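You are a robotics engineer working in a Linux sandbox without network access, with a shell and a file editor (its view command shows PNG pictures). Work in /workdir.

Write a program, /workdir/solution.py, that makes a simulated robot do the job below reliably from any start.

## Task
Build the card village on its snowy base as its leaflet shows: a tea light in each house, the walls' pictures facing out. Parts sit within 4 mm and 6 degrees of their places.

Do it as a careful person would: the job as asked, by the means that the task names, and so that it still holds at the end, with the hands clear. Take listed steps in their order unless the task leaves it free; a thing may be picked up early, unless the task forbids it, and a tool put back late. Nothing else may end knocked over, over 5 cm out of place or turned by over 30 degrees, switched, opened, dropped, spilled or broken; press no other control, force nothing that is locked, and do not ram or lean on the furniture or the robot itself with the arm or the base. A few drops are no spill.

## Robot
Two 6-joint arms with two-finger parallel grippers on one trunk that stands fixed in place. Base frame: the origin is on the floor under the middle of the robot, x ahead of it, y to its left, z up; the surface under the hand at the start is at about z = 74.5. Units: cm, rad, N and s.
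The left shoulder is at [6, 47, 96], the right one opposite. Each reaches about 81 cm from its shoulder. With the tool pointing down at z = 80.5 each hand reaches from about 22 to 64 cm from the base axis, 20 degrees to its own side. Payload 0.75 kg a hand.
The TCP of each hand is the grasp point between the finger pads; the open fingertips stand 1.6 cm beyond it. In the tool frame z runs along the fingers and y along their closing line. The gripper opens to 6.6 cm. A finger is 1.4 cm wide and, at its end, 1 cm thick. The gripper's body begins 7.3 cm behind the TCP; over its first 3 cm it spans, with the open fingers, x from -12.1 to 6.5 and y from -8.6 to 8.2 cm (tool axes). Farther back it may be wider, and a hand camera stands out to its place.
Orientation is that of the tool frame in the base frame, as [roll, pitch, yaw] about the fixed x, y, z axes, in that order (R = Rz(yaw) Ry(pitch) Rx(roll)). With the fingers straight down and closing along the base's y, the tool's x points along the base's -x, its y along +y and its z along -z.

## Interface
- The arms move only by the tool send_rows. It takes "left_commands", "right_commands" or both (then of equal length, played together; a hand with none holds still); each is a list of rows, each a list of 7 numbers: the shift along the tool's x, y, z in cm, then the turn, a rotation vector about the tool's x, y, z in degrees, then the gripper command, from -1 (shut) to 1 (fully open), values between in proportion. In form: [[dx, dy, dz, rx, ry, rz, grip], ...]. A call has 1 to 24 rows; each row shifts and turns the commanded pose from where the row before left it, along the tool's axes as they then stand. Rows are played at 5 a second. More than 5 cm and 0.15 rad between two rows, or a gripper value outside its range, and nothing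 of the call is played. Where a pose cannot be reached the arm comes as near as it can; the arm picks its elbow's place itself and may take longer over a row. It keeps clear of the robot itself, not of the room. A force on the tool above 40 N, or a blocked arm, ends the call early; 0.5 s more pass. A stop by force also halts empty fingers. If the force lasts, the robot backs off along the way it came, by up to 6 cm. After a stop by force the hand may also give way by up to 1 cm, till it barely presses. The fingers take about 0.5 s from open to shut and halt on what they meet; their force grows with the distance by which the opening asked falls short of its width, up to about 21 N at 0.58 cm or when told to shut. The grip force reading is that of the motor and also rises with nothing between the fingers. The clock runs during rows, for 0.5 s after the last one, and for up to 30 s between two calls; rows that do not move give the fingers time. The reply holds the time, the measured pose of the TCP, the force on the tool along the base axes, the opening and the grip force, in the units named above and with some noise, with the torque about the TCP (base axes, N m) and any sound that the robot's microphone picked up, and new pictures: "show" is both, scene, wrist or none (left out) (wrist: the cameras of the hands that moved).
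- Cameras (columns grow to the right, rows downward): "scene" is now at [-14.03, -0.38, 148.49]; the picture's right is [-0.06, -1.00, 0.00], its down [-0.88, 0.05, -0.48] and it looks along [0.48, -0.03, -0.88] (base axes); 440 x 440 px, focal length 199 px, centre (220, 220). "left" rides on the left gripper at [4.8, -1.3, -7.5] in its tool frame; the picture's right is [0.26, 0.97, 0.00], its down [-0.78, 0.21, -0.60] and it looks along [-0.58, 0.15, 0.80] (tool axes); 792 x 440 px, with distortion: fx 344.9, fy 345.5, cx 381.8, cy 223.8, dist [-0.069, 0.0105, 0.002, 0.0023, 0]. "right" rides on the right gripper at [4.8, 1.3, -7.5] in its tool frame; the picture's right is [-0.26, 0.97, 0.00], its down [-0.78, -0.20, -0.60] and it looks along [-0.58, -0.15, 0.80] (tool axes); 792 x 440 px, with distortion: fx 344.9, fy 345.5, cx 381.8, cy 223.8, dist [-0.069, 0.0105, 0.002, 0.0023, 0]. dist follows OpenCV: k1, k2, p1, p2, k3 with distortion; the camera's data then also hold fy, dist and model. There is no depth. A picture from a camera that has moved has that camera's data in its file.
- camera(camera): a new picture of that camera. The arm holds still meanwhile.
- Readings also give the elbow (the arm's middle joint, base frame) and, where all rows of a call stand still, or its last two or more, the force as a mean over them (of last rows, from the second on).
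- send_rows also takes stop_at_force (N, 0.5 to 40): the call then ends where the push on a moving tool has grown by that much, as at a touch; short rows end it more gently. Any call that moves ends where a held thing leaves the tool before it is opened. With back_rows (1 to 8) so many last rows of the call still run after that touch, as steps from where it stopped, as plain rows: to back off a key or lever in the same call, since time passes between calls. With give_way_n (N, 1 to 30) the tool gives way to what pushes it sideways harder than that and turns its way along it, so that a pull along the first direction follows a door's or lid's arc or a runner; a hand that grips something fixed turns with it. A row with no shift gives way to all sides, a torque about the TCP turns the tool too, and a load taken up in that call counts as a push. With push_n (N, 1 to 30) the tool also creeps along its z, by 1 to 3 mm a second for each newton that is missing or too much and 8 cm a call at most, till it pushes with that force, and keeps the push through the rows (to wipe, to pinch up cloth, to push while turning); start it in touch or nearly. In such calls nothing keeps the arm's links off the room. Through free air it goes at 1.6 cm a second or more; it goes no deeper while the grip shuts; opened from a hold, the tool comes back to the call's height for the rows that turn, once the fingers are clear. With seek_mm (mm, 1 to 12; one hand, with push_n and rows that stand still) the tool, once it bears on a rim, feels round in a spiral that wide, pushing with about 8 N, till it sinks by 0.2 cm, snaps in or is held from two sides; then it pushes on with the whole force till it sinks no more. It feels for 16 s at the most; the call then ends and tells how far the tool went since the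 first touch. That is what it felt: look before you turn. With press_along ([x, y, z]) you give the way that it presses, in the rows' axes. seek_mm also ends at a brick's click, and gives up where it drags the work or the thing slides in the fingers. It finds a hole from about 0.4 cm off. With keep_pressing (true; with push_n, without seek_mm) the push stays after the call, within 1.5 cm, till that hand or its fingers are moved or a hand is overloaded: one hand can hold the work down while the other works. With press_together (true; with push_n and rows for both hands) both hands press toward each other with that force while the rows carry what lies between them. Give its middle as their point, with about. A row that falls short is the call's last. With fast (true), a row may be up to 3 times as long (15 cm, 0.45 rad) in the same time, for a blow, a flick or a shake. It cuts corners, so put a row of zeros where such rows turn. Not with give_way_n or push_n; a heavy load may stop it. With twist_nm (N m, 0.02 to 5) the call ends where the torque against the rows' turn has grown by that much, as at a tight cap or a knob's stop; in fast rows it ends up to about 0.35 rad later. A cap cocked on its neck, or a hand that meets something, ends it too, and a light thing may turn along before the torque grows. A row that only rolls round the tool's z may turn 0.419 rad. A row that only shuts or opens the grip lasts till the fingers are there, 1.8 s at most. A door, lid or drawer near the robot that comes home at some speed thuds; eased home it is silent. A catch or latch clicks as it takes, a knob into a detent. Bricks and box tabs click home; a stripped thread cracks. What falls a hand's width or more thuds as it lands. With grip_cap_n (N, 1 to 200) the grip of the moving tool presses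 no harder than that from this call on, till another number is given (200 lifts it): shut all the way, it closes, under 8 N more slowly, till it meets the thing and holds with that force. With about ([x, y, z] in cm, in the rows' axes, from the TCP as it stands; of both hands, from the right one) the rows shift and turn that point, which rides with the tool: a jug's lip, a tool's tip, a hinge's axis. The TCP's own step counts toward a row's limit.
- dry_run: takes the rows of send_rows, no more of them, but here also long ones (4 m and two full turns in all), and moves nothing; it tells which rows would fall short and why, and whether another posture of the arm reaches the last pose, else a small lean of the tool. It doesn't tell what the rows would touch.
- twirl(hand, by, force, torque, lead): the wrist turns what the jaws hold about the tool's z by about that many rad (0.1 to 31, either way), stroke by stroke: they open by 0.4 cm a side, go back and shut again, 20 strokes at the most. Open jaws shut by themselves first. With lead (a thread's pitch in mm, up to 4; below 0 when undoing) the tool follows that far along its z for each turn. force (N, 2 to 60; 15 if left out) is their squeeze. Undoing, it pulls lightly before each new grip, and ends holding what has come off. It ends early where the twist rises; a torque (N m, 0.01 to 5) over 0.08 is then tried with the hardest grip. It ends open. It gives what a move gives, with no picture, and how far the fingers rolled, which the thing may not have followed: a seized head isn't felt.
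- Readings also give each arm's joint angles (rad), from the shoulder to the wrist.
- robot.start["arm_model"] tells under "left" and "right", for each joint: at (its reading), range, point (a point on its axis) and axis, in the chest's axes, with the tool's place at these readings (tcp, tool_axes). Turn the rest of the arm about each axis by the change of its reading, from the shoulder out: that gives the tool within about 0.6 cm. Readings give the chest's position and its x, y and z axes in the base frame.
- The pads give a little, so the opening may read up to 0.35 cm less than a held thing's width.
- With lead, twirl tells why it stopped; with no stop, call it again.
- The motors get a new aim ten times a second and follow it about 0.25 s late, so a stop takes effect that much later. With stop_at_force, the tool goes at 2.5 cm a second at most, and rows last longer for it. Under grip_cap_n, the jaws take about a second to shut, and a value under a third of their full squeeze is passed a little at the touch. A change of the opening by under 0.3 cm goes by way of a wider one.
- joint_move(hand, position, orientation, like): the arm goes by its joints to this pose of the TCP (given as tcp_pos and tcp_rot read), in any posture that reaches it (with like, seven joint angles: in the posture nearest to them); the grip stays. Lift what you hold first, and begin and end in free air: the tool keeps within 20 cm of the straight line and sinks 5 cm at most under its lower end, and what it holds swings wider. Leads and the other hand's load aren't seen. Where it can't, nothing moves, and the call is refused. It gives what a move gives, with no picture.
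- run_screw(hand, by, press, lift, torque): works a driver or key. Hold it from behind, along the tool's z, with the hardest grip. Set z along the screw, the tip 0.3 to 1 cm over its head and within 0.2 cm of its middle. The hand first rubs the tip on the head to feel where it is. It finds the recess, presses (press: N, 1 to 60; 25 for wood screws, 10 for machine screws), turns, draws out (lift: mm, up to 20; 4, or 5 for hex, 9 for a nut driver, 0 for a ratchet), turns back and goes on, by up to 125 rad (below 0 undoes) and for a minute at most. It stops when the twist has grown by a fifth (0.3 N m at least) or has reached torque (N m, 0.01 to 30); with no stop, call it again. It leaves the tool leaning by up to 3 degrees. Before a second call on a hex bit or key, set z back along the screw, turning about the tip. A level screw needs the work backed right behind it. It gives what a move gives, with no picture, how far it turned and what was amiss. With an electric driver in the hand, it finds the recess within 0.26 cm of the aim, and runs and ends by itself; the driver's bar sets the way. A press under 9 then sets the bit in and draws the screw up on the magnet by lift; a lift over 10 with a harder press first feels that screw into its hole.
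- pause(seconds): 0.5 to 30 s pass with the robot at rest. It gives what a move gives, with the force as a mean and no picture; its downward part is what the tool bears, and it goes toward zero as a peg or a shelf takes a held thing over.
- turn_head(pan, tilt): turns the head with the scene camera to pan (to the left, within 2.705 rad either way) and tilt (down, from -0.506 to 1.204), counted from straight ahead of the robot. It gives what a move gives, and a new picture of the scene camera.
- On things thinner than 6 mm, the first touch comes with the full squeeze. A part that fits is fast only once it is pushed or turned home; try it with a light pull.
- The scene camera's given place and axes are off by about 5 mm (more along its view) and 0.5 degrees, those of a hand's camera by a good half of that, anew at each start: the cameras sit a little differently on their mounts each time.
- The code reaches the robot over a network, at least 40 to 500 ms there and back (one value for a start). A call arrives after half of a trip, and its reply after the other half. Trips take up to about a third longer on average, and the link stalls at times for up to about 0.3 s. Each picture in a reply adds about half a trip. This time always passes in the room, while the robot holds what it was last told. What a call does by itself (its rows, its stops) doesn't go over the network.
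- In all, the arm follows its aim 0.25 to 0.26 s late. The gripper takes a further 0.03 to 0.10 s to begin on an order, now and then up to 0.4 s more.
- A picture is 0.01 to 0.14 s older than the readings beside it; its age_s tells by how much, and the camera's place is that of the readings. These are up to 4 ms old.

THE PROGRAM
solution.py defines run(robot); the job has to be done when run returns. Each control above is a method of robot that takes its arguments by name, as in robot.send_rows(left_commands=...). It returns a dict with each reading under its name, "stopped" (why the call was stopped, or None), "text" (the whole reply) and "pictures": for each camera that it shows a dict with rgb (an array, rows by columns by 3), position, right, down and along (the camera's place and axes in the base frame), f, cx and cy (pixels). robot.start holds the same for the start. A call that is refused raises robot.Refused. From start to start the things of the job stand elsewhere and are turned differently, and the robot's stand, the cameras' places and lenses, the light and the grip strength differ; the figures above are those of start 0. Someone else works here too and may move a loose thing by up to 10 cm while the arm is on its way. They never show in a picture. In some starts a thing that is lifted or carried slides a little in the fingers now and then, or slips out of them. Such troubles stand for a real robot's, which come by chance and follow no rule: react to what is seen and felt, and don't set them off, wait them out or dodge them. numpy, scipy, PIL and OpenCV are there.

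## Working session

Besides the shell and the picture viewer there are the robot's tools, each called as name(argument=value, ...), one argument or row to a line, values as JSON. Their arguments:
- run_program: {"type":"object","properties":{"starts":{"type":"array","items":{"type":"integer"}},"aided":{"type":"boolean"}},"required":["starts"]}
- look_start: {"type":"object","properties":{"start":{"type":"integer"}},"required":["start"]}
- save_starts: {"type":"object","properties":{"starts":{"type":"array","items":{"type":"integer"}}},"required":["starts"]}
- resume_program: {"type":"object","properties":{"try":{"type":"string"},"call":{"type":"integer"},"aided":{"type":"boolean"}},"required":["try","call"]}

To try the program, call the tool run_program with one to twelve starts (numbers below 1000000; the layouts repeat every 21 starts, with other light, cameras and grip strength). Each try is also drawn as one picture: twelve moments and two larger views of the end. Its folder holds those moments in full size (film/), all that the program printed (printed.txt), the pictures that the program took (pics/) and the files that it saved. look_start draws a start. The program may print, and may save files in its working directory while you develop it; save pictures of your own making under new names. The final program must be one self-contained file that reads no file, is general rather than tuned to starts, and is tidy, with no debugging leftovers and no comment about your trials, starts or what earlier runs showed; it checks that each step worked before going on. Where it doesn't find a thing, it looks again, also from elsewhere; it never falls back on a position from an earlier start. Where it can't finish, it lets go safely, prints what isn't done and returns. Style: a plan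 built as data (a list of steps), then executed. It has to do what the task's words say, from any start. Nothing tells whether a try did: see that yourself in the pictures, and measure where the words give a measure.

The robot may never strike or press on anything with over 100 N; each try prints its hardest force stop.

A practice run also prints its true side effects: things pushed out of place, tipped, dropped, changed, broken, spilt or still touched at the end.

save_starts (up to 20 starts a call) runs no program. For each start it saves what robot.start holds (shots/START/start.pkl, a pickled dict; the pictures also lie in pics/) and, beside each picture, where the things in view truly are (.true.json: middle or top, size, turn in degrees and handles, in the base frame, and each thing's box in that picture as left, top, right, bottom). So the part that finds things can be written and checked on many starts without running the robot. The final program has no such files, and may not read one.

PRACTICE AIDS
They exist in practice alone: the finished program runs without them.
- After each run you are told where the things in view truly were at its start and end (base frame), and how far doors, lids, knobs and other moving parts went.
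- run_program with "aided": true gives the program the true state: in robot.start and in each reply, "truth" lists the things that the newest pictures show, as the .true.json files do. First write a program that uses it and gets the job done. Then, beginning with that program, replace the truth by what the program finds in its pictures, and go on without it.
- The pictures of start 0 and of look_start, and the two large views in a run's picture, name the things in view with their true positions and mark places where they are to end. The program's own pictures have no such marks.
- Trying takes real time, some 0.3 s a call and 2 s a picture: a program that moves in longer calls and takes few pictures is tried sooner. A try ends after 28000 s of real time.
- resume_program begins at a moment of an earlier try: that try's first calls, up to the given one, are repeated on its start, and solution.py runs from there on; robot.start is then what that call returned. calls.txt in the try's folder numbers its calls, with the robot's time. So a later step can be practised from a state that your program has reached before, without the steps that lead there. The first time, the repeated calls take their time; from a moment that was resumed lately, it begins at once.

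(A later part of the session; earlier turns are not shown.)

```bash
cd /workdir; cat src/a_geom.py src/b_shapes.py
```

```text
import collections
import contextlib
import functools
import itertools

import cv2
import numpy as np
from scipy.ndimage import binary_dilation, binary_erosion
from scipy.optimize import least_squares
from scipy.spatial import ConvexHull
from scipy.spatial.transform import Rotation

# ---------------------------------------------------------------- poses (4 x 4, cm)

X, Y, Z = np.eye(3)
DEG = np.pi / 180
TABLE = 74.5


def shift(x=0.0, y=0.0, z=0.0):
    T = np.eye(4)
    T[:3, 3] = x, y, z
    return T


def spin(vector):
    T = np.eye(4)
    T[:3, :3] = cv2.Rodrigues(np.asarray(vector, float))[0]
    return T


def turn(axis, degrees):
    return spin(axis * degrees * DEG)


def inverse(T):
    out = np.eye(4)
    out[:3, :3] = T[:3, :3].T
    out[:3, 3] = -T[:3, :3].T @ T[:3, 3]
    return out


def apply(T, points):
    return np.asarray(points, float) @ T[:3, :3].T + T[:3, 3]


def step(twist):
    """The pose that a shift and a rotation vector lead to."""
    T = spin(twist[3:])
    T[:3, 3] = twist[:3]
    return T


def steps(twists):
    """The same for many twists."""
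    poses = np.tile(np.eye(4), (len(twists), 1, 1))
    poses[:, :3, :3], poses[:, :3, 3] = Rotation.from_rotvec(twists[:, 3:]).as_matrix(), twists[:, :3]
    return poses


def between(A, B):
    """Shift and rotation vector from pose A to pose B, in the axes of A."""
    T = inverse(A) @ B
    return np.r_[T[:3, 3], Rotation.from_matrix(T[:3, :3]).as_rotvec()]


def apart(A, B):
    """Distance (cm) and angle (degrees) between two poses."""
    twist = between(A, B)
    return np.linalg.norm(twist[:3]), np.linalg.norm(twist[3:]) / DEG


def blend(A, B, part):
    return A @ step(between(A, B) * part)


def adjoint(T):
    R = T[:3, :3]
    return np.block([[R, np.cross(T[:3, 3], R.T).T], [np.zeros((3, 3)), R]])


def yaw(T):
    return np.arctan2(T[1, 0], T[0, 0]) / DEG


def spread(*sizes):
    """Six sizes in cm and rad, from two or six in cm and degrees."""
    return np.repeat(sizes, 6 // len(sizes)) * np.repeat([1, DEG], 3)


def unit(v):
    return v / np.maximum(np.linalg.norm(v, axis=-1, keepdims=True), 1e-9)


# ---------------------------------------------------------------- arm kinematics

SIGN = {"left": 1, "right": -1}
UPPER_ARM, UPPER_BEND, FOREARM, WRIST_TO_TCP = 30.59, 0.1962, 30.0, 19.97
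LIMITS = np.array([[-3.054, 3.054], [-1.815, 1.2217], [0.035, 3.1067],
                   [-3.054, 3.054], [-1.8326, 2.199], [-3.054, 3.054]])
DOWN = turn(Y, 180)


def shoulder(side):
    return np.array([6.0, 47.0 * SIGN[side], 96.0])


def chain(side, q):
    """The frames of the six joints and of the tool."""
    up = -SIGN[side] * Z
    frames = [shift(*shoulder(side)) @ spin(up * q[0])]
    frames.append(frames[-1] @ spin(Y * q[1]))
    elbow = UPPER_ARM * np.array([np.sin(UPPER_BEND), 0, np.cos(UPPER_BEND)])
    frames.append(frames[-1] @ shift(*elbow) @ spin(Y * q[2]))
    frames.append(frames[-1] @ shift(z=FOREARM) @ spin(up * q[3]))
    frames.append(frames[-1] @ spin(Y * q[4]))
    frames.append(frames[-1] @ spin(up * q[5]))
    frames.append(frames[-1] @ shift(z=WRIST_TO_TCP))
    return frames


def forward(side, q):
    return chain(side, q)[-1]


def jacobian(side, q):
    """The tool's twist, in its own axes, for each joint's turn."""
    frames = chain(side, q)
    axes = np.array([F[:3, 1] if i in (1, 2, 4) else -SIGN[side] * F[:3, 2] for i, F in enumerate(frames[:6])])
    arms = frames[6][:3, 3] - np.array([F[:3, 3] for F in frames[:6]])
    R = frames[6][:3, :3]
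    return np.vstack([(np.cross(axes, arms) @ R).T, (axes @ R).T])


def joints_for(side, T):
    """Joint angles (elbow up, wrist bent down) for one tool pose or many; NaN beyond the arm's length."""
    x, y, z = np.moveaxis(T[..., :3, 3] - T[..., :3, 2] * WRIST_TO_TCP - shoulder(side), -1, 0)
    cosine = (x * x + y * y + z * z - UPPER_ARM ** 2 - FOREARM ** 2) / (2 * UPPER_ARM * FOREARM)
    heading, bend = np.arctan2(y, x), np.arccos(np.where(abs(cosine) < 1, cosine, np.nan))
    lean = np.arctan2(np.hypot(x, y), z) - np.arctan2(FOREARM * np.sin(bend), UPPER_ARM + FOREARM * cosine)
    c, s, ch, sh = np.cos(lean + bend), np.sin(lean + bend), np.cos(heading), np.sin(heading)
    axes = np.array([[ch * c, sh * c, -s], [-sh, ch, 0 * c], [ch * s, sh * s, c]])
    M, g = np.einsum("ij...,...jk->ik...", axes, T[..., :3, :3]), -SIGN[side]
    return np.stack([g * heading, lean - UPPER_BEND, bend + UPPER_BEND, g * np.arctan2(M[1, 2], M[0, 2]),
                     np.arccos(np.clip(M[2, 2], -1, 1)), g * np.arctan2(M[2, 1], -M[2, 0])], -1)


def mount(side):
    """The hand camera's nominal pose in the tool frame."""
    g = SIGN[side]
    u, _, v = np.linalg.svd(np.array([[0.256 * g, 0.967, 0], [-0.776, 0.205 * g, -0.597], [-0.577, 0.153 * g, 0.803]]).T)
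    T = shift(4.81, -1.29 * g, -7.47)
    T[:3, :3] = u @ v
    return T



# ---------------------------------------------------------------- what the things look like

RED, BLUE, FIR, MINT = (165, 38, 34), (75, 135, 175), (38, 108, 60), (145, 178, 148)
WHITE, CREAM, FLAME, BRICK = (220, 220, 218), (225, 218, 198), (215, 170, 75), (115, 52, 42)
WOOD, GRAVEL, RING, KRAFT = (175, 145, 102), (150, 135, 112), (175, 160, 135), (170, 140, 100)
CUT, STAR, SHADE = (165, 155, 135), (190, 150, 35), (85, 60, 35)
PAINT = {"red": RED, "blue": BLUE}

BOARD = 1.4             # thickness of the base and of the rack
CARD = 0.3              # thickness of a card
TAB = 0.8               # length of the tab under a card
TAB_WIDTH = {"door": 4.0, "gable": 2.8, "window": 3.4, "short": 3.0, "tall": 5.4}
PLOTS = {"red": (-4.9, 1.2), "blue": (4.9, 1.2)}
LAWNS = {"red": (-12.6, -2.2), "blue": (12.6, -2.2)}
RACK_ROWS = {-3.1: (-22.05, "red window, short, blue window, red door, short, red window"),
             3.1: (-19.95, "blue door, tall, red gable, blue window, blue gable, tall")}
RACK_PITCH = 8.4
WALL_OFFSET = 2.95      # from the middle of a plot to its slots
WALL_SIDES = (("door", 0), ("window", 90), ("gable", 180), ("window", 270))
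EAVES = {"red": 5.0, "blue": 7.0}
GABLE = 3.15            # height of a gable above the eaves
RIDGE = 4.06            # height of a roof's ridge above its lower edges
OPEN = 6.6              # the gripper's full opening


def rectangle(x, y, half_x, half_y):
    return np.array([(x - half_x, y - half_y), (x + half_x, y - half_y),
                     (x + half_x, y + half_y), (x - half_x, y + half_y)])


def circle(x, y, radius, count=48, arc=360):
    angles = np.linspace(0, arc * DEG, count, endpoint=arc < 360)
    return np.c_[x + radius * np.cos(angles), y + radius * np.sin(angles)]


def mirrored(right_half):
    """The whole outline of a shape that is symmetric about x = 0."""
    half = np.array(right_half, float)
    return np.vstack([half, half[half[:, 0] > 0][::-1] * (-1, 1)])


def flat(points, z=0.0):
    return np.c_[points, np.full(len(points), z)]


def box(xs, ys, zs):
    return np.array(list(itertools.product(xs, ys, zs)), float)


class Shape:
    """A thing's coloured edges and patches, the triangles that hide what lies behind, and its bulk."""

    def __init__(self):
        self.edges = np.zeros((0, 15))      # point, tangent, face normal, colour inside, colour outside
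        self.patches = np.zeros((0, 10))    # point, normal, colour, whether it is present
        self.triangles = np.zeros((0, 3, 3))
        self.hulls = []
        self.hides_itself = False

    def line(self, frame, corners, inside, outside=None, closed=True, gap=0.3):
        """Edges in the plane z = 0 of a frame, seen from +z, with the inside to their left."""
        corners = np.asarray(corners, float)
        ends = np.roll(corners, -1, 0)
        for a, b in list(zip(corners, ends))[:None if closed else -1]:
            count = max(1, round(np.linalg.norm(b - a) / gap))
            points = apply(frame, flat(a + (b - a) * (np.arange(count)[:, None] + 0.5) / count))
            rest = np.r_[frame[:3, :2] @ unit(b - a), frame[:3, 2], inside, outside or (np.nan,) * 3]
            self.edges = np.vstack([self.edges, np.c_[points, np.tile(rest, (count, 1))]])

    def paint(self, frame, points, colour, present=True):
        """Spots, seen from +z, that have a colour or must not have it."""
        rest = np.r_[frame[:3, 2], colour, present]
        self.patches = np.vstack([self.patches, np.c_[apply(frame, flat(points)), np.tile(rest, (len(points), 1))]])

    def sheet(self, frame, corners, thickness=CARD):
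        """A convex plate below the plane z = 0 of a frame."""
        p = apply(frame, flat(corners, -thickness / 2))
        self.triangles = np.vstack([self.triangles, [(p[0], p[i], p[i + 1]) for i in range(1, len(p) - 1)]])
        self.hulls.append(ConvexHull(apply(frame, np.vstack([flat(corners), flat(corners, -thickness)]))))

    def block(self, corners):
        self.hulls.append(ConvexHull(corners))
        self.triangles = np.vstack([self.triangles, corners[self.hulls[-1].simplices]])

    def corners(self):
        return np.vstack([hull.points[hull.vertices] for hull in self.hulls])

    def bounds(self):
        return self.corners.min(0)[:, None], self.corners.max(0)[:, None]

    def dots(self):
        """Points all over the surface."""
        points = []
        for a, b, c in np.vstack([hull.points[hull.simplices] for hull in self.hulls]):
            count = int(max(np.linalg.norm([a - b, b - c, c - a], axis=1)) / 0.4) + 1
            i, j = np.triu_indices(count + 1)
            points.append(a + np.outer(i, b - a) / count + np.outer(j - i, c - a) / count)
        points = np.vstack([self.corners] + points)
        pitch = max(0.7, np.ptp(points, axis=0).max() / 25)
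        return points[np.unique(np.floor(points / pitch), axis=0, return_index=True)[1]]

    def planes(self):
        """The bounding planes of each hull, as many for each."""
        sets = [np.unique(hull.equations.round(5), axis=0) for hull in self.hulls]
        return np.array([np.resize(planes, (max(map(len, sets)), 4)) for planes in sets], np.float32)

    def gap(self, pose, points):
        """The least distance between the shape, standing at a pose, and some points."""
        back = inverse(pose)
        local = (back[:3, :3] @ points.T + back[:3, 3:]).astype(np.float32)
        low, high = self.bounds
        local = local[:, ((local > low - 4) & (local < high + 4)).all(0)]
        return float((self.planes[..., :3] @ local + self.planes[..., 3:]).max(1).min(initial=4.0))


def base_shape():
    """Base frame: z = 0 on its top, x toward the blue plot, the paths on the side of -y."""
    shape, top = Shape(), np.eye(4)
    shape.line(top, rectangle(0, 0, 16, 5.75), WHITE, WOOD, gap=0.6)
    shape.paint(top, box((-15, -10, 0, 10, 15), (-4.9, 1.5, 4.7), [0])[:, :2], WHITE)
    for colour, (x, y) in PLOTS.items():
        for kind, side in WALL_SIDES:
            frame = shift(x, y) @ turn(Z, side)
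            shape.line(frame, [(-3.1, -3.5), (3.1, -3.5)], PAINT[colour], WHITE, False)
            shape.line(frame, rectangle(0, -WALL_OFFSET, TAB_WIDTH[kind] / 2 + 0.16, 0.285)[::-1], PAINT[colour], WHITE)
        for side in (-1, 1):
            shape.line(top, [(x + 1.1 * side, -4 - 1.6 * side), (x + 1.1 * side, -4 + 1.6 * side)], GRAVEL, WHITE, False)
        shape.line(shift(x, y, 0.4), circle(0, 0, 2.35), RING)
        shape.line(top, circle(*LAWNS[colour], 2.305), MINT, WHITE)
        shape.paint(top, np.vstack([rectangle(x, y, 2.7, 2.7), circle(x, y, 1.2, 6)]), PAINT[colour])
        shape.paint(top, rectangle(*LAWNS[colour], 1.0, 1.2), MINT)
    shape.block(box((-16, 16), (-5.75, 5.75), (-BOARD, 0)))
    return shape


@functools.lru_cache(None)
def rack_shape(empty_slots=()):
    """Rack frame: z = 0 on its top, x along its rows, the cards' pictures on the side of -y."""
    shape = Shape()
    for x, y, kind in empty_slots:
        shape.line(np.eye(4), rectangle(x, y, TAB_WIDTH[kind] / 2 + 0.08, 0.17)[::-1], WOOD, SHADE)
    shape.block(box((-25.9, 25.9), (-5.1, 5.1), (-BOARD, 0)))
    return shape


def card_outline(kind, colour):
    if kind == "short":
        return mirrored([(1.2, -TAB), (1.5, 0.35 - TAB), (1.5, 0), (2.7, 0), (2.7, 0.25), (1.62, 2.2), (2.25, 2.2), (1.25, 4.2),
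                         (1.75, 4.2), (0.78, 6.0), (0.45, 6.0), (0.18, 5.4), (0.18, 3.0)])
    if kind == "tall":
        return mirrored([(0, 3.0), (0.18, 3.0), (0.18, 0.6), (0.45, 0), (2.7, 0), (2.7, 0.25), (1.72, 2.2), (2.3, 2.2),
                         (1.32, 4.2), (1.8, 4.2), (0.9, 6.0), (1.3, 6.0), (0.65, 7.6), (0.9, 7.6), (0, 9.2)])
    tab, eaves = TAB_WIDTH[kind] / 2, EAVES[colour]
    top = [(2.75, 0), (2.75, eaves)] if kind == "window" else [(3.1, 0), (3.1, eaves + 0.05), (0, eaves + GABLE)]
    return mirrored([(tab - 0.3, -TAB), (tab, 0.35 - TAB), (tab, 0)] + top)


def card_shape(kind, colour):
    """Card frame: x along the card, z up from its shoulders, the picture on the side of -y."""
    shape, outline = Shape(), card_outline(kind, colour)
    front = turn(X, 90) @ shift(z=CARD / 2)
    paint = PAINT.get(colour, FIR)
    plain = {"door": [(-2.2, 1.2), (2.2, 1.2), (-2.1, 3.2), (2.1, 3.2), (0, EAVES.get(colour, 0) + 0.6)],
             "gable": [(-1.6, 1.4), (1.6, 1.4), (0, 2.4), (-1.6, 3.6), (1.6, 3.6)],
             "window": [(-1.4, 0.7), (1.4, 0.7), (0, 1.0), (0, 3.7)],
             "short": [(-1.2, 1.0), (1.2, 1.0), (0, 1.6), (-0.8, 3), (0.8, 3)],
             "tall": [(-1.2, 1.4), (1.2, 1.4), (0, 3.6), (0, 4.8), (0, 6.2)]}[kind]
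    for face, tone in ((front, paint), (turn(Z, 180) @ front, KRAFT if colour else FIR)):
        shape.line(face, outline, tone)
        if tone != KRAFT:
            shape.paint(face, plain, tone)
    shape.edges[(shape.edges[:, 2] > 7.5) & (kind == "tall"), 9:12] = STAR
    for a, b in zip(outline, np.roll(outline, -1, 0)):
        length, slope = np.linalg.norm(b - a), np.arctan2(*(b - a)[::-1]) / DEG
        if length > 1.5 and min(abs(a[0]), abs(b[0])) != 0.18:
            for side in (0, 180):
                strip = turn(X, 90) @ shift(*(a + b) / 2) @ turn(Z, slope) @ turn(X, 90) @ turn(Z, side)
                shape.line(strip, [(-length / 2, -CARD / 2), (length / 2, -CARD / 2)], CUT, closed=False, gap=0.45)
    if kind == "window":
        rows = (2.55,) if colour == "red" else (2.15, 5.15)
    else:
        rows = (5.15,) if (kind, colour) == ("door", "blue") else ()
    for x, z in itertools.product((-1.4, 1.4), rows):
        shape.line(front, rectangle(x, z, 0.8, 0.95)[::-1], paint, WHITE)
    if kind == "door":
        arch = np.vstack([(1.2, 0.1), circle(0, 2.35, 1.2, 13, 180), (-1.2, 0.1)])
        shape.line(front, arch[::-1], paint, WHITE, False)
    if kind == "gable":
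        shape.line(front, circle(0, EAVES[colour] + 0.25, 0.95, 24)[::-1], paint, WHITE)
    upper = outline[outline[:, 1] >= 0]
    shape.sheet(front, upper[ConvexHull(upper).vertices])
    if kind != "tall":
        shape.sheet(front, rectangle(0, -TAB / 2, TAB_WIDTH[kind] / 2, TAB / 2))
    return shape


def roof_shape():
    """Roof frame: z = 0 under its lower edges, the ridge along y."""
    shape, length = Shape(), 3.83 * np.sqrt(2)
    shape.hides_itself = True
    for side in (0, 180):
        slope = turn(Z, side) @ shift(z=RIDGE) @ turn(Y, 45)
        shape.line(slope, rectangle(length / 2, 0, length / 2, 3.8), WHITE, closed=False)
        shape.sheet(slope, rectangle(length / 2, 0, length / 2, 3.8))
        shape.paint(slope, box((2, 4.5), (-3, 0, 3), [0])[:, :2], WHITE)
        shape.paint(slope, box([0.5], (-3, 3), [0])[:, :2], WHITE)
        shape.paint(turn(Z, side), [(5.2, -2.5), (5.2, 2.5), (-2.8, 5.2), (2.8, 5.2)], WHITE, False)
    for side, foot in ((0, RIDGE), (90, RIDGE - 0.8), (180, RIDGE), (270, RIDGE - 0.8)):
        wall = turn(Z, side) @ turn(X, 90) @ shift(z=0.8)
        shape.line(wall, [(-0.8, 5.6), (-0.8, RIDGE - 0.8), (0, foot), (0.8, RIDGE - 0.8), (0.8, 5.6)], BRICK, closed=False)
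        shape.paint(wall, [(0, 4.4), (0, 5.2)], BRICK)
    shape.block(box((-0.8, 0.8), (-0.8, 0.8), (3.3, 6.1)))
    return shape


def light_shape():
    """Tea light frame: z = 0 under the middle of its body."""
    shape, top = Shape(), shift(z=1.7)
    shape.line(top, circle(0, 0, 1.9), CREAM)
    shape.paint(top, circle(0, 0, 1.3, 10), CREAM)
    shape.paint(shift(z=2.5), [(0, 0)], FLAME)
    shape.paint(np.eye(4), circle(0, 0, 3.4, 10), CREAM, False)
    shape.sheet(top, circle(0, 0, 1.9, 10), 1.7)
    shape.block(box((-0.35, 0.35), (-0.35, 0.35), (1.7, 3.6)))
    return shape


@functools.lru_cache(None)
def part_shape(kind, colour):
    return roof_shape() if kind == "roof" else light_shape() if kind == "light" else card_shape(kind, colour)


@functools.lru_cache(None)
def hand_shape(side, opening):
    """Tool frame: two fingers, their rail, the camera, a bracket and the wrist."""
    shape = Shape()
    for way in (-1, 1):
        cuts = ((1.6, 0.68, (0, 0.45)), (-5.4, 2.7, (0.4, 2.3)), (-7.0, 2.7, (0.5, 2.3)))
        shape.block(np.vstack([box((-x, x), way * (opening / 2 + np.array(ys)), [z]) for z, x, ys in cuts]))
        shape.block(box((-2.8, 2.8), way * (opening / 2 + np.array([2.0, 4.5])), (-7.0, -5.1)))
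    half = max(7.9, 5.4 + opening / 2)
    shape.block(box((-2.8, 2.8), (-half, half), (-10.5, -7.0)))
    shape.hulls.append(ConvexHull(mount(side)[:3, 3] + box((-1.3, 1.8), (-1.3, 1.3), (-2.5, 0.6))))
    shape.block(box((-12.4, -2), (-2.6, 2.6), (-14, -8.8)))
    shape.block(box((-4.5, 4.5), (-4.5, 4.5), (-24, -10.5)))
    return shape


def forearm_shape():
    """In the frame of the fourth joint, from the wrist back past the elbow."""
    shape = Shape()
    shape.block(box((-4, 4), (-4.5, 4.5), (-FOREARM - 4, 0)))
    return shape
```

```bash
cd /workdir; cat src/c_vision.py
```

```text
# ---------------------------------------------------------------- fitting shapes to pictures

def tint(rgb):
    """Hue and saturation of colours, whatever their brightness."""
    logs = np.log(np.maximum(rgb, 0) + 12.0)
    return logs[..., ::2] - logs[..., 1:2]


def likeness(seen, wanted, breadth=0.2):
    """How well seen colours fit wanted ones, from 0 to 1."""
    want = tint(wanted)
    width = breadth * (1 + np.linalg.norm(want, axis=-1))
    hue = ((tint(seen) - want) ** 2).sum(-1) / width ** 2
    level = np.log((seen.max(-1) + 5) / (wanted.max(-1) + 5))
    return np.exp(-0.5 * (hue + (np.maximum(level - 0.3, 0) / 0.25) ** 2 + (np.minimum(level + 0.8, 0) / 0.4) ** 2))


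class Body:
    """Anything whose pose is estimated: a thing on the table or a hand."""

    def __init__(self, name, pose, shape=None):
        self.name, self.pose, self.shape = name, pose, shape or Shape()

    def covers(self, points, margin):
        """Which points lie over or under the body, or within a margin of that."""
        low, high = self.shape.bounds
        local = apply(inverse(self.pose), points)[..., :2]
        return ((local > low[:2, 0] - margin) & (local < high[:2, 0] + margin)).all(-1)


def mesh(bodies):
    """The triangles of some bodies, in the room."""
    return np.vstack([np.zeros((0, 3, 3))] + [apply(body.pose, body.shape.triangles) for body in bodies])


class Tie:
    """The belief that a body stands at anchor.pose @ offset (or at offset), give or take sigma (cm, degrees)."""

    def __init__(self, body, offset, sigma, anchor=None):
        self.body, self.offset, self.anchor = body, offset, anchor
        self.sigma = spread(*sigma)


class View:
    """A picture, taken by a camera that rides on a body."""

    def __init__(self, picture, body, mounting, balance=1.0, arms=()):
        self.rgb, self.body, self.mounting, self.balance, self.arms = picture["rgb"], body, mounting, balance, list(arms)
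        self.focal = np.array([picture["f"], picture.get("fy", picture["f"])])
        self.centre = np.array([picture["cx"], picture["cy"]])
        self.distortion = picture.get("dist", np.zeros(5))
        self.size = np.array(self.rgb.shape[1::-1])

    def image(self):
        return cv2.GaussianBlur((self.rgb * self.balance).astype(np.float32), (0, 0), 0.7)

    @property
    def pose(self):
        return self.body.pose @ self.mounting

    def pixels(self, points):
        """Where points of the room lie in the picture; far outside it if they are out of sight."""
        local = apply(inverse(self.pose), points)
        depth = np.maximum(local[..., 2], 0.5)
        x, y = np.clip(local[..., 0] / depth, -1.8, 1.8), np.clip(local[..., 1] / depth, -1.8, 1.8)
        k1, k2, p1, p2, _ = self.distortion
        r2 = x * x + y * y
        scale = 1 + r2 * (k1 + k2 * r2)
        bent = np.stack([x * scale + 2 * p1 * x * y + p2 * (r2 + 2 * x * x),
                         y * scale + 2 * p2 * x * y + p1 * (r2 + 2 * y * y)], -1)
        return np.where(local[..., 2:] > 0.5, bent * self.focal + self.centre, -1e3)

    def shows(self, pixels, border=3):
        return ((pixels > border) & (pixels < self.size - 1 - border)).all(-1)

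    def colours(self, pixels):
        grid = pixels.reshape(-1, pixels.shape[-2], 2).astype(np.float32)
        parts = [cv2.remap(self.image, grid[i:i + 30000], None, cv2.INTER_LINEAR, borderMode=cv2.BORDER_REPLICATE)
                 for i in range(0, len(grid), 30000)]
        return np.vstack(parts).reshape(*pixels.shape[:-1], 3)

    def sees(self, points, bodies, border=3):
        """Which points are in the picture, and behind neither these bodies nor the arms."""
        seen = self.shows(self.pixels(points), border)
        rays, corners = points[seen] - self.pose[:3, 3], mesh([*bodies, *self.arms]) - self.pose[:3, 3]
        volume = np.linalg.det(corners)
        walls = np.cross(corners, np.roll(corners, -1, 1)) * np.sign(volume)[:, None, None]
        a, b, c = rays.astype(np.float32) @ walls.transpose(1, 2, 0).astype(np.float32)
        reach = 1 - 0.35 / np.linalg.norm(rays, axis=1, keepdims=True)
        seen[seen] = ~((a > 0) & (b > 0) & (c > 0) & ((a + b + c) * reach > abs(volume))).any(1)
        return seen


class Edges:
    """The edges of some bodies that a view should show, and where the picture has them."""

    def __init__(self, view, bodies, blockers):
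        self.view, self.bodies = view, bodies
        eye = view.pose[:3, 3]
        rows, owners = [np.zeros((0, 15))], [np.zeros(0, int)]
        for index, body in enumerate(bodies):
            edges = body.shape.edges
            points = apply(body.pose, edges[:, :3])
            facing = (unit(eye - points) * (edges[:, 6:9] @ body.pose[:3, :3].T)).sum(1) > 0.04
            keep = np.flatnonzero(facing & view.shows(view.pixels(points)))
            if len(keep):
                keep = keep[view.sees(points[keep], [b for b in blockers if b is not body or b.shape.hides_itself])]
            rows.append(edges[keep])
            owners.append(np.full(len(keep), index))
        self.rows, self.owner = np.vstack(rows), np.concatenate(owners)
        points, tangents, normals = self.placed(0), self.placed(3), self.placed(6)
        self.plain = (unit(eye - points) * normals).sum(1) > 0.2        # not seen at a graze
        self.start = view.pixels(points)
        along = unit(view.pixels(points + 0.01 * tangents) - self.start)
        self.inward = along[:, ::-1] * (1, -1)

    def placed(self, column):
        """Points (column 0) or directions of the edges in the room."""
        poses = np.array([b.pose for b in self.bodies])[self.owner]
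        turned = np.einsum("nij,nj->ni", poses[:, :3, :3], self.rows[:, column:column + 3])
        return turned + poses[:, :3, 3] if column == 0 else turned

    def scores(self, reach):
        """For each edge, how much each place across it, up to reach pixels off, looks like that edge."""
        offsets = np.arange(-reach - 3, reach + 3.1, 0.5)
        seen = self.view.colours(self.start[:, None] + offsets[:, None] * self.inward[:, None])
        inside, outside = self.rows[:, None, 9:12], self.rows[:, None, 12:15]
        change = seen[:, 7:-5] - seen[:, 5:-7]
        strength = np.linalg.norm(change, axis=-1)
        like = likeness(seen, inside)
        within, beyond = like[:, 10:-2], like[:, 2:-10]
        agree = np.maximum((unit(change) * unit(np.nan_to_num(inside - outside))).sum(-1), 0)
        differ = np.maximum(1 - beyond / np.maximum(within, 0.05), 0.25)
        known = np.isfinite(outside[..., 0])
        trust = within * np.where(known, agree ** 2, differ)
        return offsets[6:-6], strength * np.where(known, agree, 1), trust

    def match(self, reach):
        """Finds each edge within reach pixels: sets its offset and the weight of the find."""
        offsets, strength, trust = self.scores(reach + 0.5)
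        before, here, after = strength[:, :-2], strength[:, 1:-1], strength[:, 2:]
        quality = ((here >= before) & (here > after)) * trust[:, 1:-1] * here ** 2 / (here ** 2 + 64)
        best = (quality * np.sqrt(here) * np.exp(-(offsets[1:-1] / reach) ** 2)).argmax(1)
        at = np.arange(len(best)), best
        bow = np.minimum(before[at] - 2 * here[at] + after[at], -1e-6)
        self.found = offsets[1:-1][best] + 0.25 * np.clip((before[at] - after[at]) / bow, -1, 1)
        self.weight = np.where(quality[at] > 0.1, quality[at], 0)

    def errors(self):
        """Each edge's distance from its find in pixels, and how that changes as its point moves in the room."""
        points = self.placed(0)
        pixels = self.view.pixels(points)
        slopes = np.stack([((self.view.pixels(points + 0.01 * axis) - pixels) * self.inward).sum(1) / 0.01
                           for axis in (X, Y, Z)], 1)
        return ((pixels - self.start) * self.inward).sum(1) - self.found, slopes, points


def leverage(pose, points, slopes):
    """Carries slopes at points over to a twist of the pose that the points ride on."""
    R = pose[:3, :3]
    return np.c_[slopes @ R, np.cross(points - pose[:3, 3], slopes) @ R]


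def solve(sets, ties, scale):
    """One robust least-squares step for all tied bodies; returns the covariance of each."""
    free = list(dict.fromkeys(tie.body for tie in ties))
    slot = {body: slice(6 * i, 6 * i + 6) for i, body in enumerate(free)}
    rows, errors = [], []
    for tie in ties:
        J = np.zeros((6, 6 * len(free)))
        J[:, slot[tie.body]] = np.eye(6)
        if tie.anchor in slot:
            J[:, slot[tie.anchor]] = -adjoint(inverse(tie.offset))
        expected = tie.offset if tie.anchor is None else tie.anchor.pose @ tie.offset
        rows.append(J / tie.sigma[:, None])
        errors.append(between(expected, tie.body.pose) / tie.sigma)
    for edges in sets:
        error, slopes, points = edges.errors()
        J = np.zeros((len(error), 6 * len(free)))
        if edges.view.body in slot:
            J[:, slot[edges.view.body]] -= leverage(edges.view.body.pose, points, slopes)
        for index, body in enumerate(edges.bodies):
            if body in slot:
                own = edges.owner == index
                J[own, slot[body]] += leverage(body.pose, points[own], slopes[own])
        weight = np.sqrt(edges.weight) / (1 + (error / scale) ** 2) / max(scale, 0.8)
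        rows.append(J * weight[:, None])
        errors.append(error * weight)
    J, error = np.vstack(rows), np.concatenate(errors)
    covariance = np.linalg.inv(J.T @ J)
    change = -covariance @ (J.T @ error)
    for body in free:
        body.pose = body.pose @ step(change[slot[body]])
    return {body: covariance[slot[body], slot[body]] for body in free}


def fit(views, bodies, blockers, ties, reaches):
    """Moves the tied bodies till the shapes match the pictures, searching ever more narrowly."""
    for reach in reaches:
        sets = [edges for edges in (Edges(view, bodies, blockers) for view in views) if len(edges.rows)]
        for edges in sets:
            edges.match(reach)
        for scale in (reach / 1.5, reach / 2.5, reach / 3):
            covariance = solve(sets, ties, scale)
    return sets, covariance


def support(sets, *bodies):
    """How many edges of some bodies the pictures confirm, and how many they should show."""
    good = total = 0
    for edges in sets:
        own = edges.plain & np.isin(edges.owner, [i for i, body in enumerate(edges.bodies) if body in bodies])
        good += (own & (edges.weight > 0) & (abs(edges.errors()[0]) < 1.0)).sum()
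        total += own.sum()
    return good, total


def slide(view, bodies, blockers, reach):
    """The shift of the picture, up to reach pixels, that best lays the shapes' colours on it."""
    edges = Edges(view, bodies, blockers)
    if not len(edges.rows):
        return np.zeros(2)
    every = slice(None, None, max(1, len(edges.rows) // 250))
    start, inward, inside = edges.start[every], edges.inward[every], edges.rows[every, 9:12]
    best = np.zeros(2)
    for span, pitch in ((reach, 4), (4, 1)):
        grid = best + np.array(list(itertools.product(np.arange(-span, span + 1, pitch), repeat=2)))
        within, beyond = (likeness(view.colours(start + grid[:, None] + d * inward), inside) for d in (pitch + 1, -pitch - 1))
        score = (within * (1 - beyond)).sum(1) * (1 - 0.2 * (grid ** 2).sum(1) / reach ** 2)
        best = grid[score.argmax()]
    return best
```

```bash
cd /workdir; cat src/d_search.py src/e_arm.py
```

```text
# ---------------------------------------------------------------- searching pictures

def leaning(seen, wanted):
    """How clearly seen colours are wanted ones, even if blurred into the wood of the table, from 0 to 1."""
    have, want = tint(seen) - tint(WOOD), tint(wanted) - tint(WOOD)
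    size = np.linalg.norm(want, axis=-1)
    part = np.clip((have * want).sum(-1) / size ** 2, 0, 1.1)
    astray = ((have - part[..., None] * want) ** 2).sum(-1) / (0.07 + 0.2 * size) ** 2
    level = np.log((seen.max(-1) + 5) / (wanted.max(-1) + 5))
    return np.clip(2 * part - 0.35, 0, 1) * np.exp(-0.5 * (astray + (np.maximum(abs(level + 0.3) - 0.55, 0) / 0.25) ** 2))


def rate(views, bodies, poses, blockers):
    """How well the views show all the colours of a body, and of those that ride on it, at each of many poses."""
    seats = [inverse(bodies[0].pose) @ body.pose for body in bodies]
    spots = np.vstack([np.c_[apply(seat, body.shape.patches[:, :3]), body.shape.patches[:, 3:6] @ seat[:3, :3].T,
                             body.shape.patches[:, 6:]] for seat, body in zip(seats, bodies)])
    groups = (spots[:, None, 6:] == np.unique(spots[:, 6:], axis=0)).all(-1)
    shares = groups / groups.sum(0)
    counts = np.full((len(poses), groups.shape[1]), 0.3)
    scores, middles = 0.02 * counts, poses[:, :3] @ np.r_[spots[:, :3].mean(0), 1]
    for view, first in itertools.product(views, range(0, len(poses), 5000)):
        some = first + np.flatnonzero(view.sees(middles[first:first + 5000], blockers))
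        if len(some):
            turns = poses[some, :3, :3].transpose(0, 2, 1)
            points = spots[:, :3] @ turns + poses[some, None, :3, 3]
            pixels = view.pixels(points)
            shown = view.shows(pixels) & ((unit(view.pose[:3, 3] - points) * (spots[:, 3:6] @ turns)).sum(-1) > 0.15)
            like = leaning(view.colours(pixels), spots[:, 6:9])
            scores[some] += (shown * np.where(spots[:, 9] > 0, like, 1 - like)) @ shares
            counts[some] += shown @ shares
    return np.exp(np.log(scores / counts + 0.01).mean(1))


def hunt(views, bodies, poses, pitch, blockers, count=8):
    """The best places for a body among and between poses that lie a pitch apart, with their ratings."""
    ratings, dice = rate(views, bodies, poses, blockers), np.random.default_rng(0)
    for _ in range(count):
        best = poses[ratings.argmax()]
        alike = np.linalg.norm(poses[:, :3, :3] - best[:3, :3], axis=(1, 2)) <= 4.5 * max(pitch[3:])
        ratings[alike & (np.linalg.norm(poses[:, :3, 3] - best[:3, 3], axis=1) < 3 * max(pitch[:3]))] = -1
        for size in (0.6, 0.25):
            near = best @ steps(np.vstack([np.zeros(6), dice.normal(0, size, (80, 6)) * pitch]))
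            closer = rate(views, bodies, near, blockers)
            best = near[closer.argmax()]
        yield closer.max(), best


def bare_wood(view, parts):
    """The pixels of a view that show nothing but the table."""
    mask = (likeness(view.image, np.float32(WOOD), 0.1) > 0.5).astype(np.uint8)
    for part in parts:
        cv2.fillConvexPoly(mask, cv2.convexHull(view.pixels(apply(part.pose, part.shape.corners)).astype(np.int32)), 0)
    _, labels, sizes, _ = cv2.connectedComponentsWithStats(cv2.morphologyEx(mask, cv2.MORPH_OPEN, np.ones((3, 3))))
    return (labels > 0) & (sizes[labels, cv2.CC_STAT_AREA] > 0.06 * view.focal.prod())


class Relief:
    """How high the things on the table may be, at most: all is taken to be full till a camera has looked through it."""

    CELL = 1.5
    STEEP, TALLEST = 3.3, 31    # what is tall leans back, as a leaflet on its stand does

    def __init__(self):
        axes = np.arange(26, 90, self.CELL), np.arange(-63, 64, self.CELL), np.arange(0, 32, self.CELL) + TABLE
        self.points = np.stack(np.meshgrid(*axes, indexing="ij"), -1)
        self.free = np.zeros(self.points.shape[:3], bool)

    def carve(self, view, parts):
        pixels = view.pixels(self.points)
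        shown = view.shows(pixels)
        columns, rows = pixels[shown].round().astype(int).T
        self.free[shown] |= bare_wood(view, parts)[rows, columns]

    def surface(self, known):
        """Points on the outside of all that stands about, apart from the known things."""
        bare = np.any([self.free[..., 0]] + [thing.covers(self.points[..., 0, :], 1.6) for thing in known], axis=0)
        xs = self.points[..., 0, 0]
        inland = xs - np.maximum.accumulate(np.where(bare, xs, xs.min() - self.CELL))
        heights = self.points[..., 2] - TABLE
        full = np.logical_and.accumulate(~self.free & (heights < np.minimum(self.STEEP * inland, self.TALLEST)[..., None]), -1)
        full |= binary_dilation(full, np.ones((1, 7, 1))) & ~self.free & (heights > 8)      # boards overhang their feet
        return self.points[full & ~binary_erosion(full, border_value=1) & (heights > 0)]


# ---------------------------------------------------------------- one arm

class Trouble(Exception):
    """A step did not go as it should."""


class NoWay(Trouble):
    """A hand cannot get somewhere."""


def read_pose(reply, side):
    T = shift(*reply[side + "_tcp_pos"])
    T[:3, :3] = Rotation.from_euler("xyz", reply[side + "_tcp_rot"]).as_matrix()
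    return T


class Arm:
    """An arm with soft joints, whose readings are corrected by what its camera sees."""

    # Likely sizes of the errors: joint zeros, the shoulder's place, the camera's seat.
    DOUBT = np.r_[np.array([1.2, 1, 1.5, 3, 3, 3]) * DEG, 1.2, 1.2, 0.4, spread(0.35, 0.35)]

    def __init__(self, robot, side):
        self.robot, self.side = robot, side
        self.errors, self.sightings, self.trim = np.zeros(15), [], np.eye(4)
        self.lead = np.array([[5, -4, -7, 3, 2, 4], [-6, -32, -20, -4, -8, -7]]) / 1000    # aim less reading, each way
        self.hand, self.forearm = Body(side + " hand", np.eye(4)), Body(side + " forearm", np.eye(4), forearm_shape())
        self.grip, self.held, self.hold = OPEN, None, None
        self.read(robot.start)
        self.aim = self.q

    def read(self, reply):
        self.reply = reply
        self.q = joints_for(self.side, read_pose(reply, self.side))
        if np.isnan(self.q).any():
            self.q = np.delete(reply[self.side + "_joint angles"], 2)
        self.opening = reply[self.side + "_gripper_width"]
        self.refresh()

    def refresh(self):
        self.hand.pose, self.forearm.pose = self.tool(self.q), self.frames(self.q)[3]
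        self.hand.shape = hand_shape(self.side, round(self.opening, 1))
        if self.held:
            self.held.pose = self.hand.pose @ self.hold

    def frames(self, q):
        return self.trim @ shift(*self.errors[6:9]) @ np.array(chain(self.side, q + self.errors[:6]))

    def tool(self, q):
        return self.frames(q)[-1]

    @property
    def mounting(self):
        return mount(self.side) @ step(self.errors[9:])

    def postures(self, poses):
        """The readings that put the tool at poses, and how far (rad) each stays from the end of the arm's range."""
        q = joints_for(self.side, inverse(self.trim @ shift(*self.errors[6:9])) @ poses) - self.errors[:6]
        ends = 6 * (np.ptp(LIMITS, axis=1) / 2 - abs(q - LIMITS.mean(1))).min(-1)
        return q, np.nan_to_num(np.minimum.reduce([q[..., 2] - UPPER_BEND, q[..., 4], ends]))

    def posture(self, pose, spare=0.3):
        q, ease = self.postures(pose)
        return q if ease > spare else None

    def calibrate(self):
        """Finds the errors that best explain where the camera was seen to be at each reading; returns the worst misfit (cm)."""
        def misfit(e):
            rows = [between(shift(*e[6:9]) @ forward(self.side, q + e[:6]) @ mount(self.side) @ step(e[9:]), seen)
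                    / spread(0.06, 0.12) for q, seen in self.sightings]
            return np.concatenate(rows + [e / self.DOUBT])
        self.errors = least_squares(misfit, self.errors, loss="soft_l1", f_scale=2, x_scale=self.DOUBT, ftol=1e-4).x
        self.refresh()
        return max(apart(self.tool(q) @ self.mounting, seen)[0] for q, seen in self.sightings)

    def anchor(self):
        """Makes the commanded pose a known one."""
        position, orientation = (list(self.reply[f"{self.side}_tcp_{name}"]) for name in ("pos", "rot"))
        self.aim = self.q
        self.read(self.robot.joint_move(hand=self.side, position=position, orientation=orientation))

    def row(self, twist):
        return [*map(float, twist / spread(1, 1)), float(np.clip(2 * self.grip / OPEN - 1, -1, 1))]

    def play(self, aims, **options):
        """Sends the joints through these aims."""
        rows, last = [], self.aim
        for aim in aims:
            distance, angle = apart(forward(self.side, last), forward(self.side, aim))
            stops = [forward(self.side, q) for q in np.linspace(last, aim, 2 + int(max(distance / 4.5, angle / 7.5)))]
            rows += [self.row(twist) for twist in map(between, stops, stops[1:])]
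            last = aim
        for first in range(0, len(rows), 24):
            reply = self.robot.send_rows(**{self.side + "_commands": rows[first:first + 24]}, **options)
            self.read(reply)
            if reply["stopped"] or "out of reach" in reply["text"]:
                self.anchor()
                raise Trouble(f"the {self.side} arm was stopped: {reply['stopped'] or 'out of reach'}")
        self.aim = last

    def jaws(self, opening):
        self.grip = opening
        self.play([self.aim] * 3)

    def relax(self):
        """Aims about where the joints are, so that the hand pushes on nothing."""
        behind = np.clip(self.aim - self.q, self.lead[1], self.lead[0])
        behind[1] = self.lead[:, 1].mean()
        self.play(np.linspace(self.aim, self.q + behind, 4)[1:])

    @property
    def strain(self):
        """How far (cm) the tool is held back from its aim by more than the joints' friction."""
        behind = self.aim - self.q
        return np.linalg.norm(jacobian(self.side, self.q)[:3] @ (behind - np.clip(behind, self.lead[1], self.lead[0])))

    def follow(self, path):
        """Goes through these readings, aiming past them by as much as the joints trail."""
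        path = np.array(path)
        ways = np.tanh(np.diff(path, axis=0, prepend=[self.q]) / 0.001)
        lead, aims = np.clip(self.aim - self.q, self.lead[1], self.lead[0]), []
        for q, way in zip(path, ways):
            lead = lead + abs(way) * (np.where(way > 0, *self.lead) - lead)
            aims.append(q + lead)
        self.play(aims)

    def line(self, pose, pace=0.5):
        """Moves the tool straight to a pose, by about pace cm a row."""
        distance, angle = apart(self.hand.pose, pose)
        count = int(max(distance, angle / 5) / pace) + 1
        path = [self.posture(blend(self.hand.pose, pose, (i + 1) / count), 0.1) for i in range(count)]
        if any(q is None for q in path) or abs(np.diff([self.q] + path, axis=0)).max() > 0.5:
            raise NoWay(f"the {self.side} arm cannot go straight there")
        self.follow(path)

    def levers(self, offset):
        """How a frame at an offset from the tool moves, in its own axes, for each joint's turn."""
        return adjoint(inverse(offset)) @ jacobian(self.side, self.q + self.errors[:6])

    def settle(self, goal, offset, tolerance, height=0.0, tries=10):
        """Nudges the joints till a frame at an offset from the tool is at its goal; returns the error left, in tolerances.

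        With a height, the frame stays that far above the goal, on the arc along which the shoulder alone would lower it."""
        weigh, grain = np.diag(1 / spread(*tolerance)), np.array([1.5, 1, 1, 0.6, 0.6, 1.2]) * DEG
        if height:
            arc = self.levers(offset)[:, 1] / self.levers(offset)[2, 1]
            goal = goal @ step(height * arc)
            weigh[:2, 2] = -weigh[:2, :2] @ arc[:2]
        for left in range(tries, -1, -1):
            error = weigh @ between(self.hand.pose @ offset, goal)
            if abs(error).max() < 1 or self.strain > 1.2 or not left:
                return abs(error).max()
            J = weigh @ self.levers(offset)
            change = 0.85 * np.linalg.solve(J.T @ J + np.diag(grain ** -2.0), J.T @ error)
            way = np.sign(change) * (abs(change) * np.linalg.norm(J, axis=0) > 0.35)
            slack = way * np.where(way > 0, *self.lead) - 0.1 * np.ptp(self.lead, axis=0)
            before, further = self.q, np.maximum(way * (self.aim - self.q), slack)
            self.play(np.linspace(self.aim, np.where(way, self.q + change + way * further, self.aim), 4)[1:])
            for row, sign in enumerate((1, -1)):
                moved = (way == sign) & (sign * (self.q - before) > 0.002)
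                self.lead[row, moved] += 0.3 * np.clip(self.aim - self.q - self.lead[row], -0.01, 0.01)[moved]

    def sink(self, depth, upright=True):
        """Lowers the load with the wrist left still: straight down, or by the shoulder alone."""
        levers, change = self.levers(self.hold)[:3, :3], np.zeros(6)
        change[:3] = np.linalg.solve(levers, -depth * Z) if upright else -depth * Y / levers[2, 1]
        start, moving = self.q + np.where(change > 0, *self.lead), abs(change) > 0.003
        self.play([np.where(moving, start + part * change, self.aim) for part in np.linspace(0, 1, 3 + int(depth / 0.25))])

    def wriggle(self):
        """Shakes the wrist and the heading loose while the shoulder keeps pressing."""
        middle = np.where(np.arange(6) == 1, self.aim, self.q + self.lead.mean(0) / 2 + (self.aim - self.q) / 2)
        swing = (np.ptp(self.lead, axis=0) / 2 + (0.001, 0, 0, 0.006, 0.006, 0.014)) * (1, 0, 1, 1, 1, 1)
        phases = np.outer(np.arange(12), (1, 0, 1, 1, 1, 1.5)) * np.pi / 3 + (0, 0, 0.5 * np.pi, 0, 0.5 * np.pi, 0)
        self.play([*(middle + swing * np.sin(phases)), middle])
```

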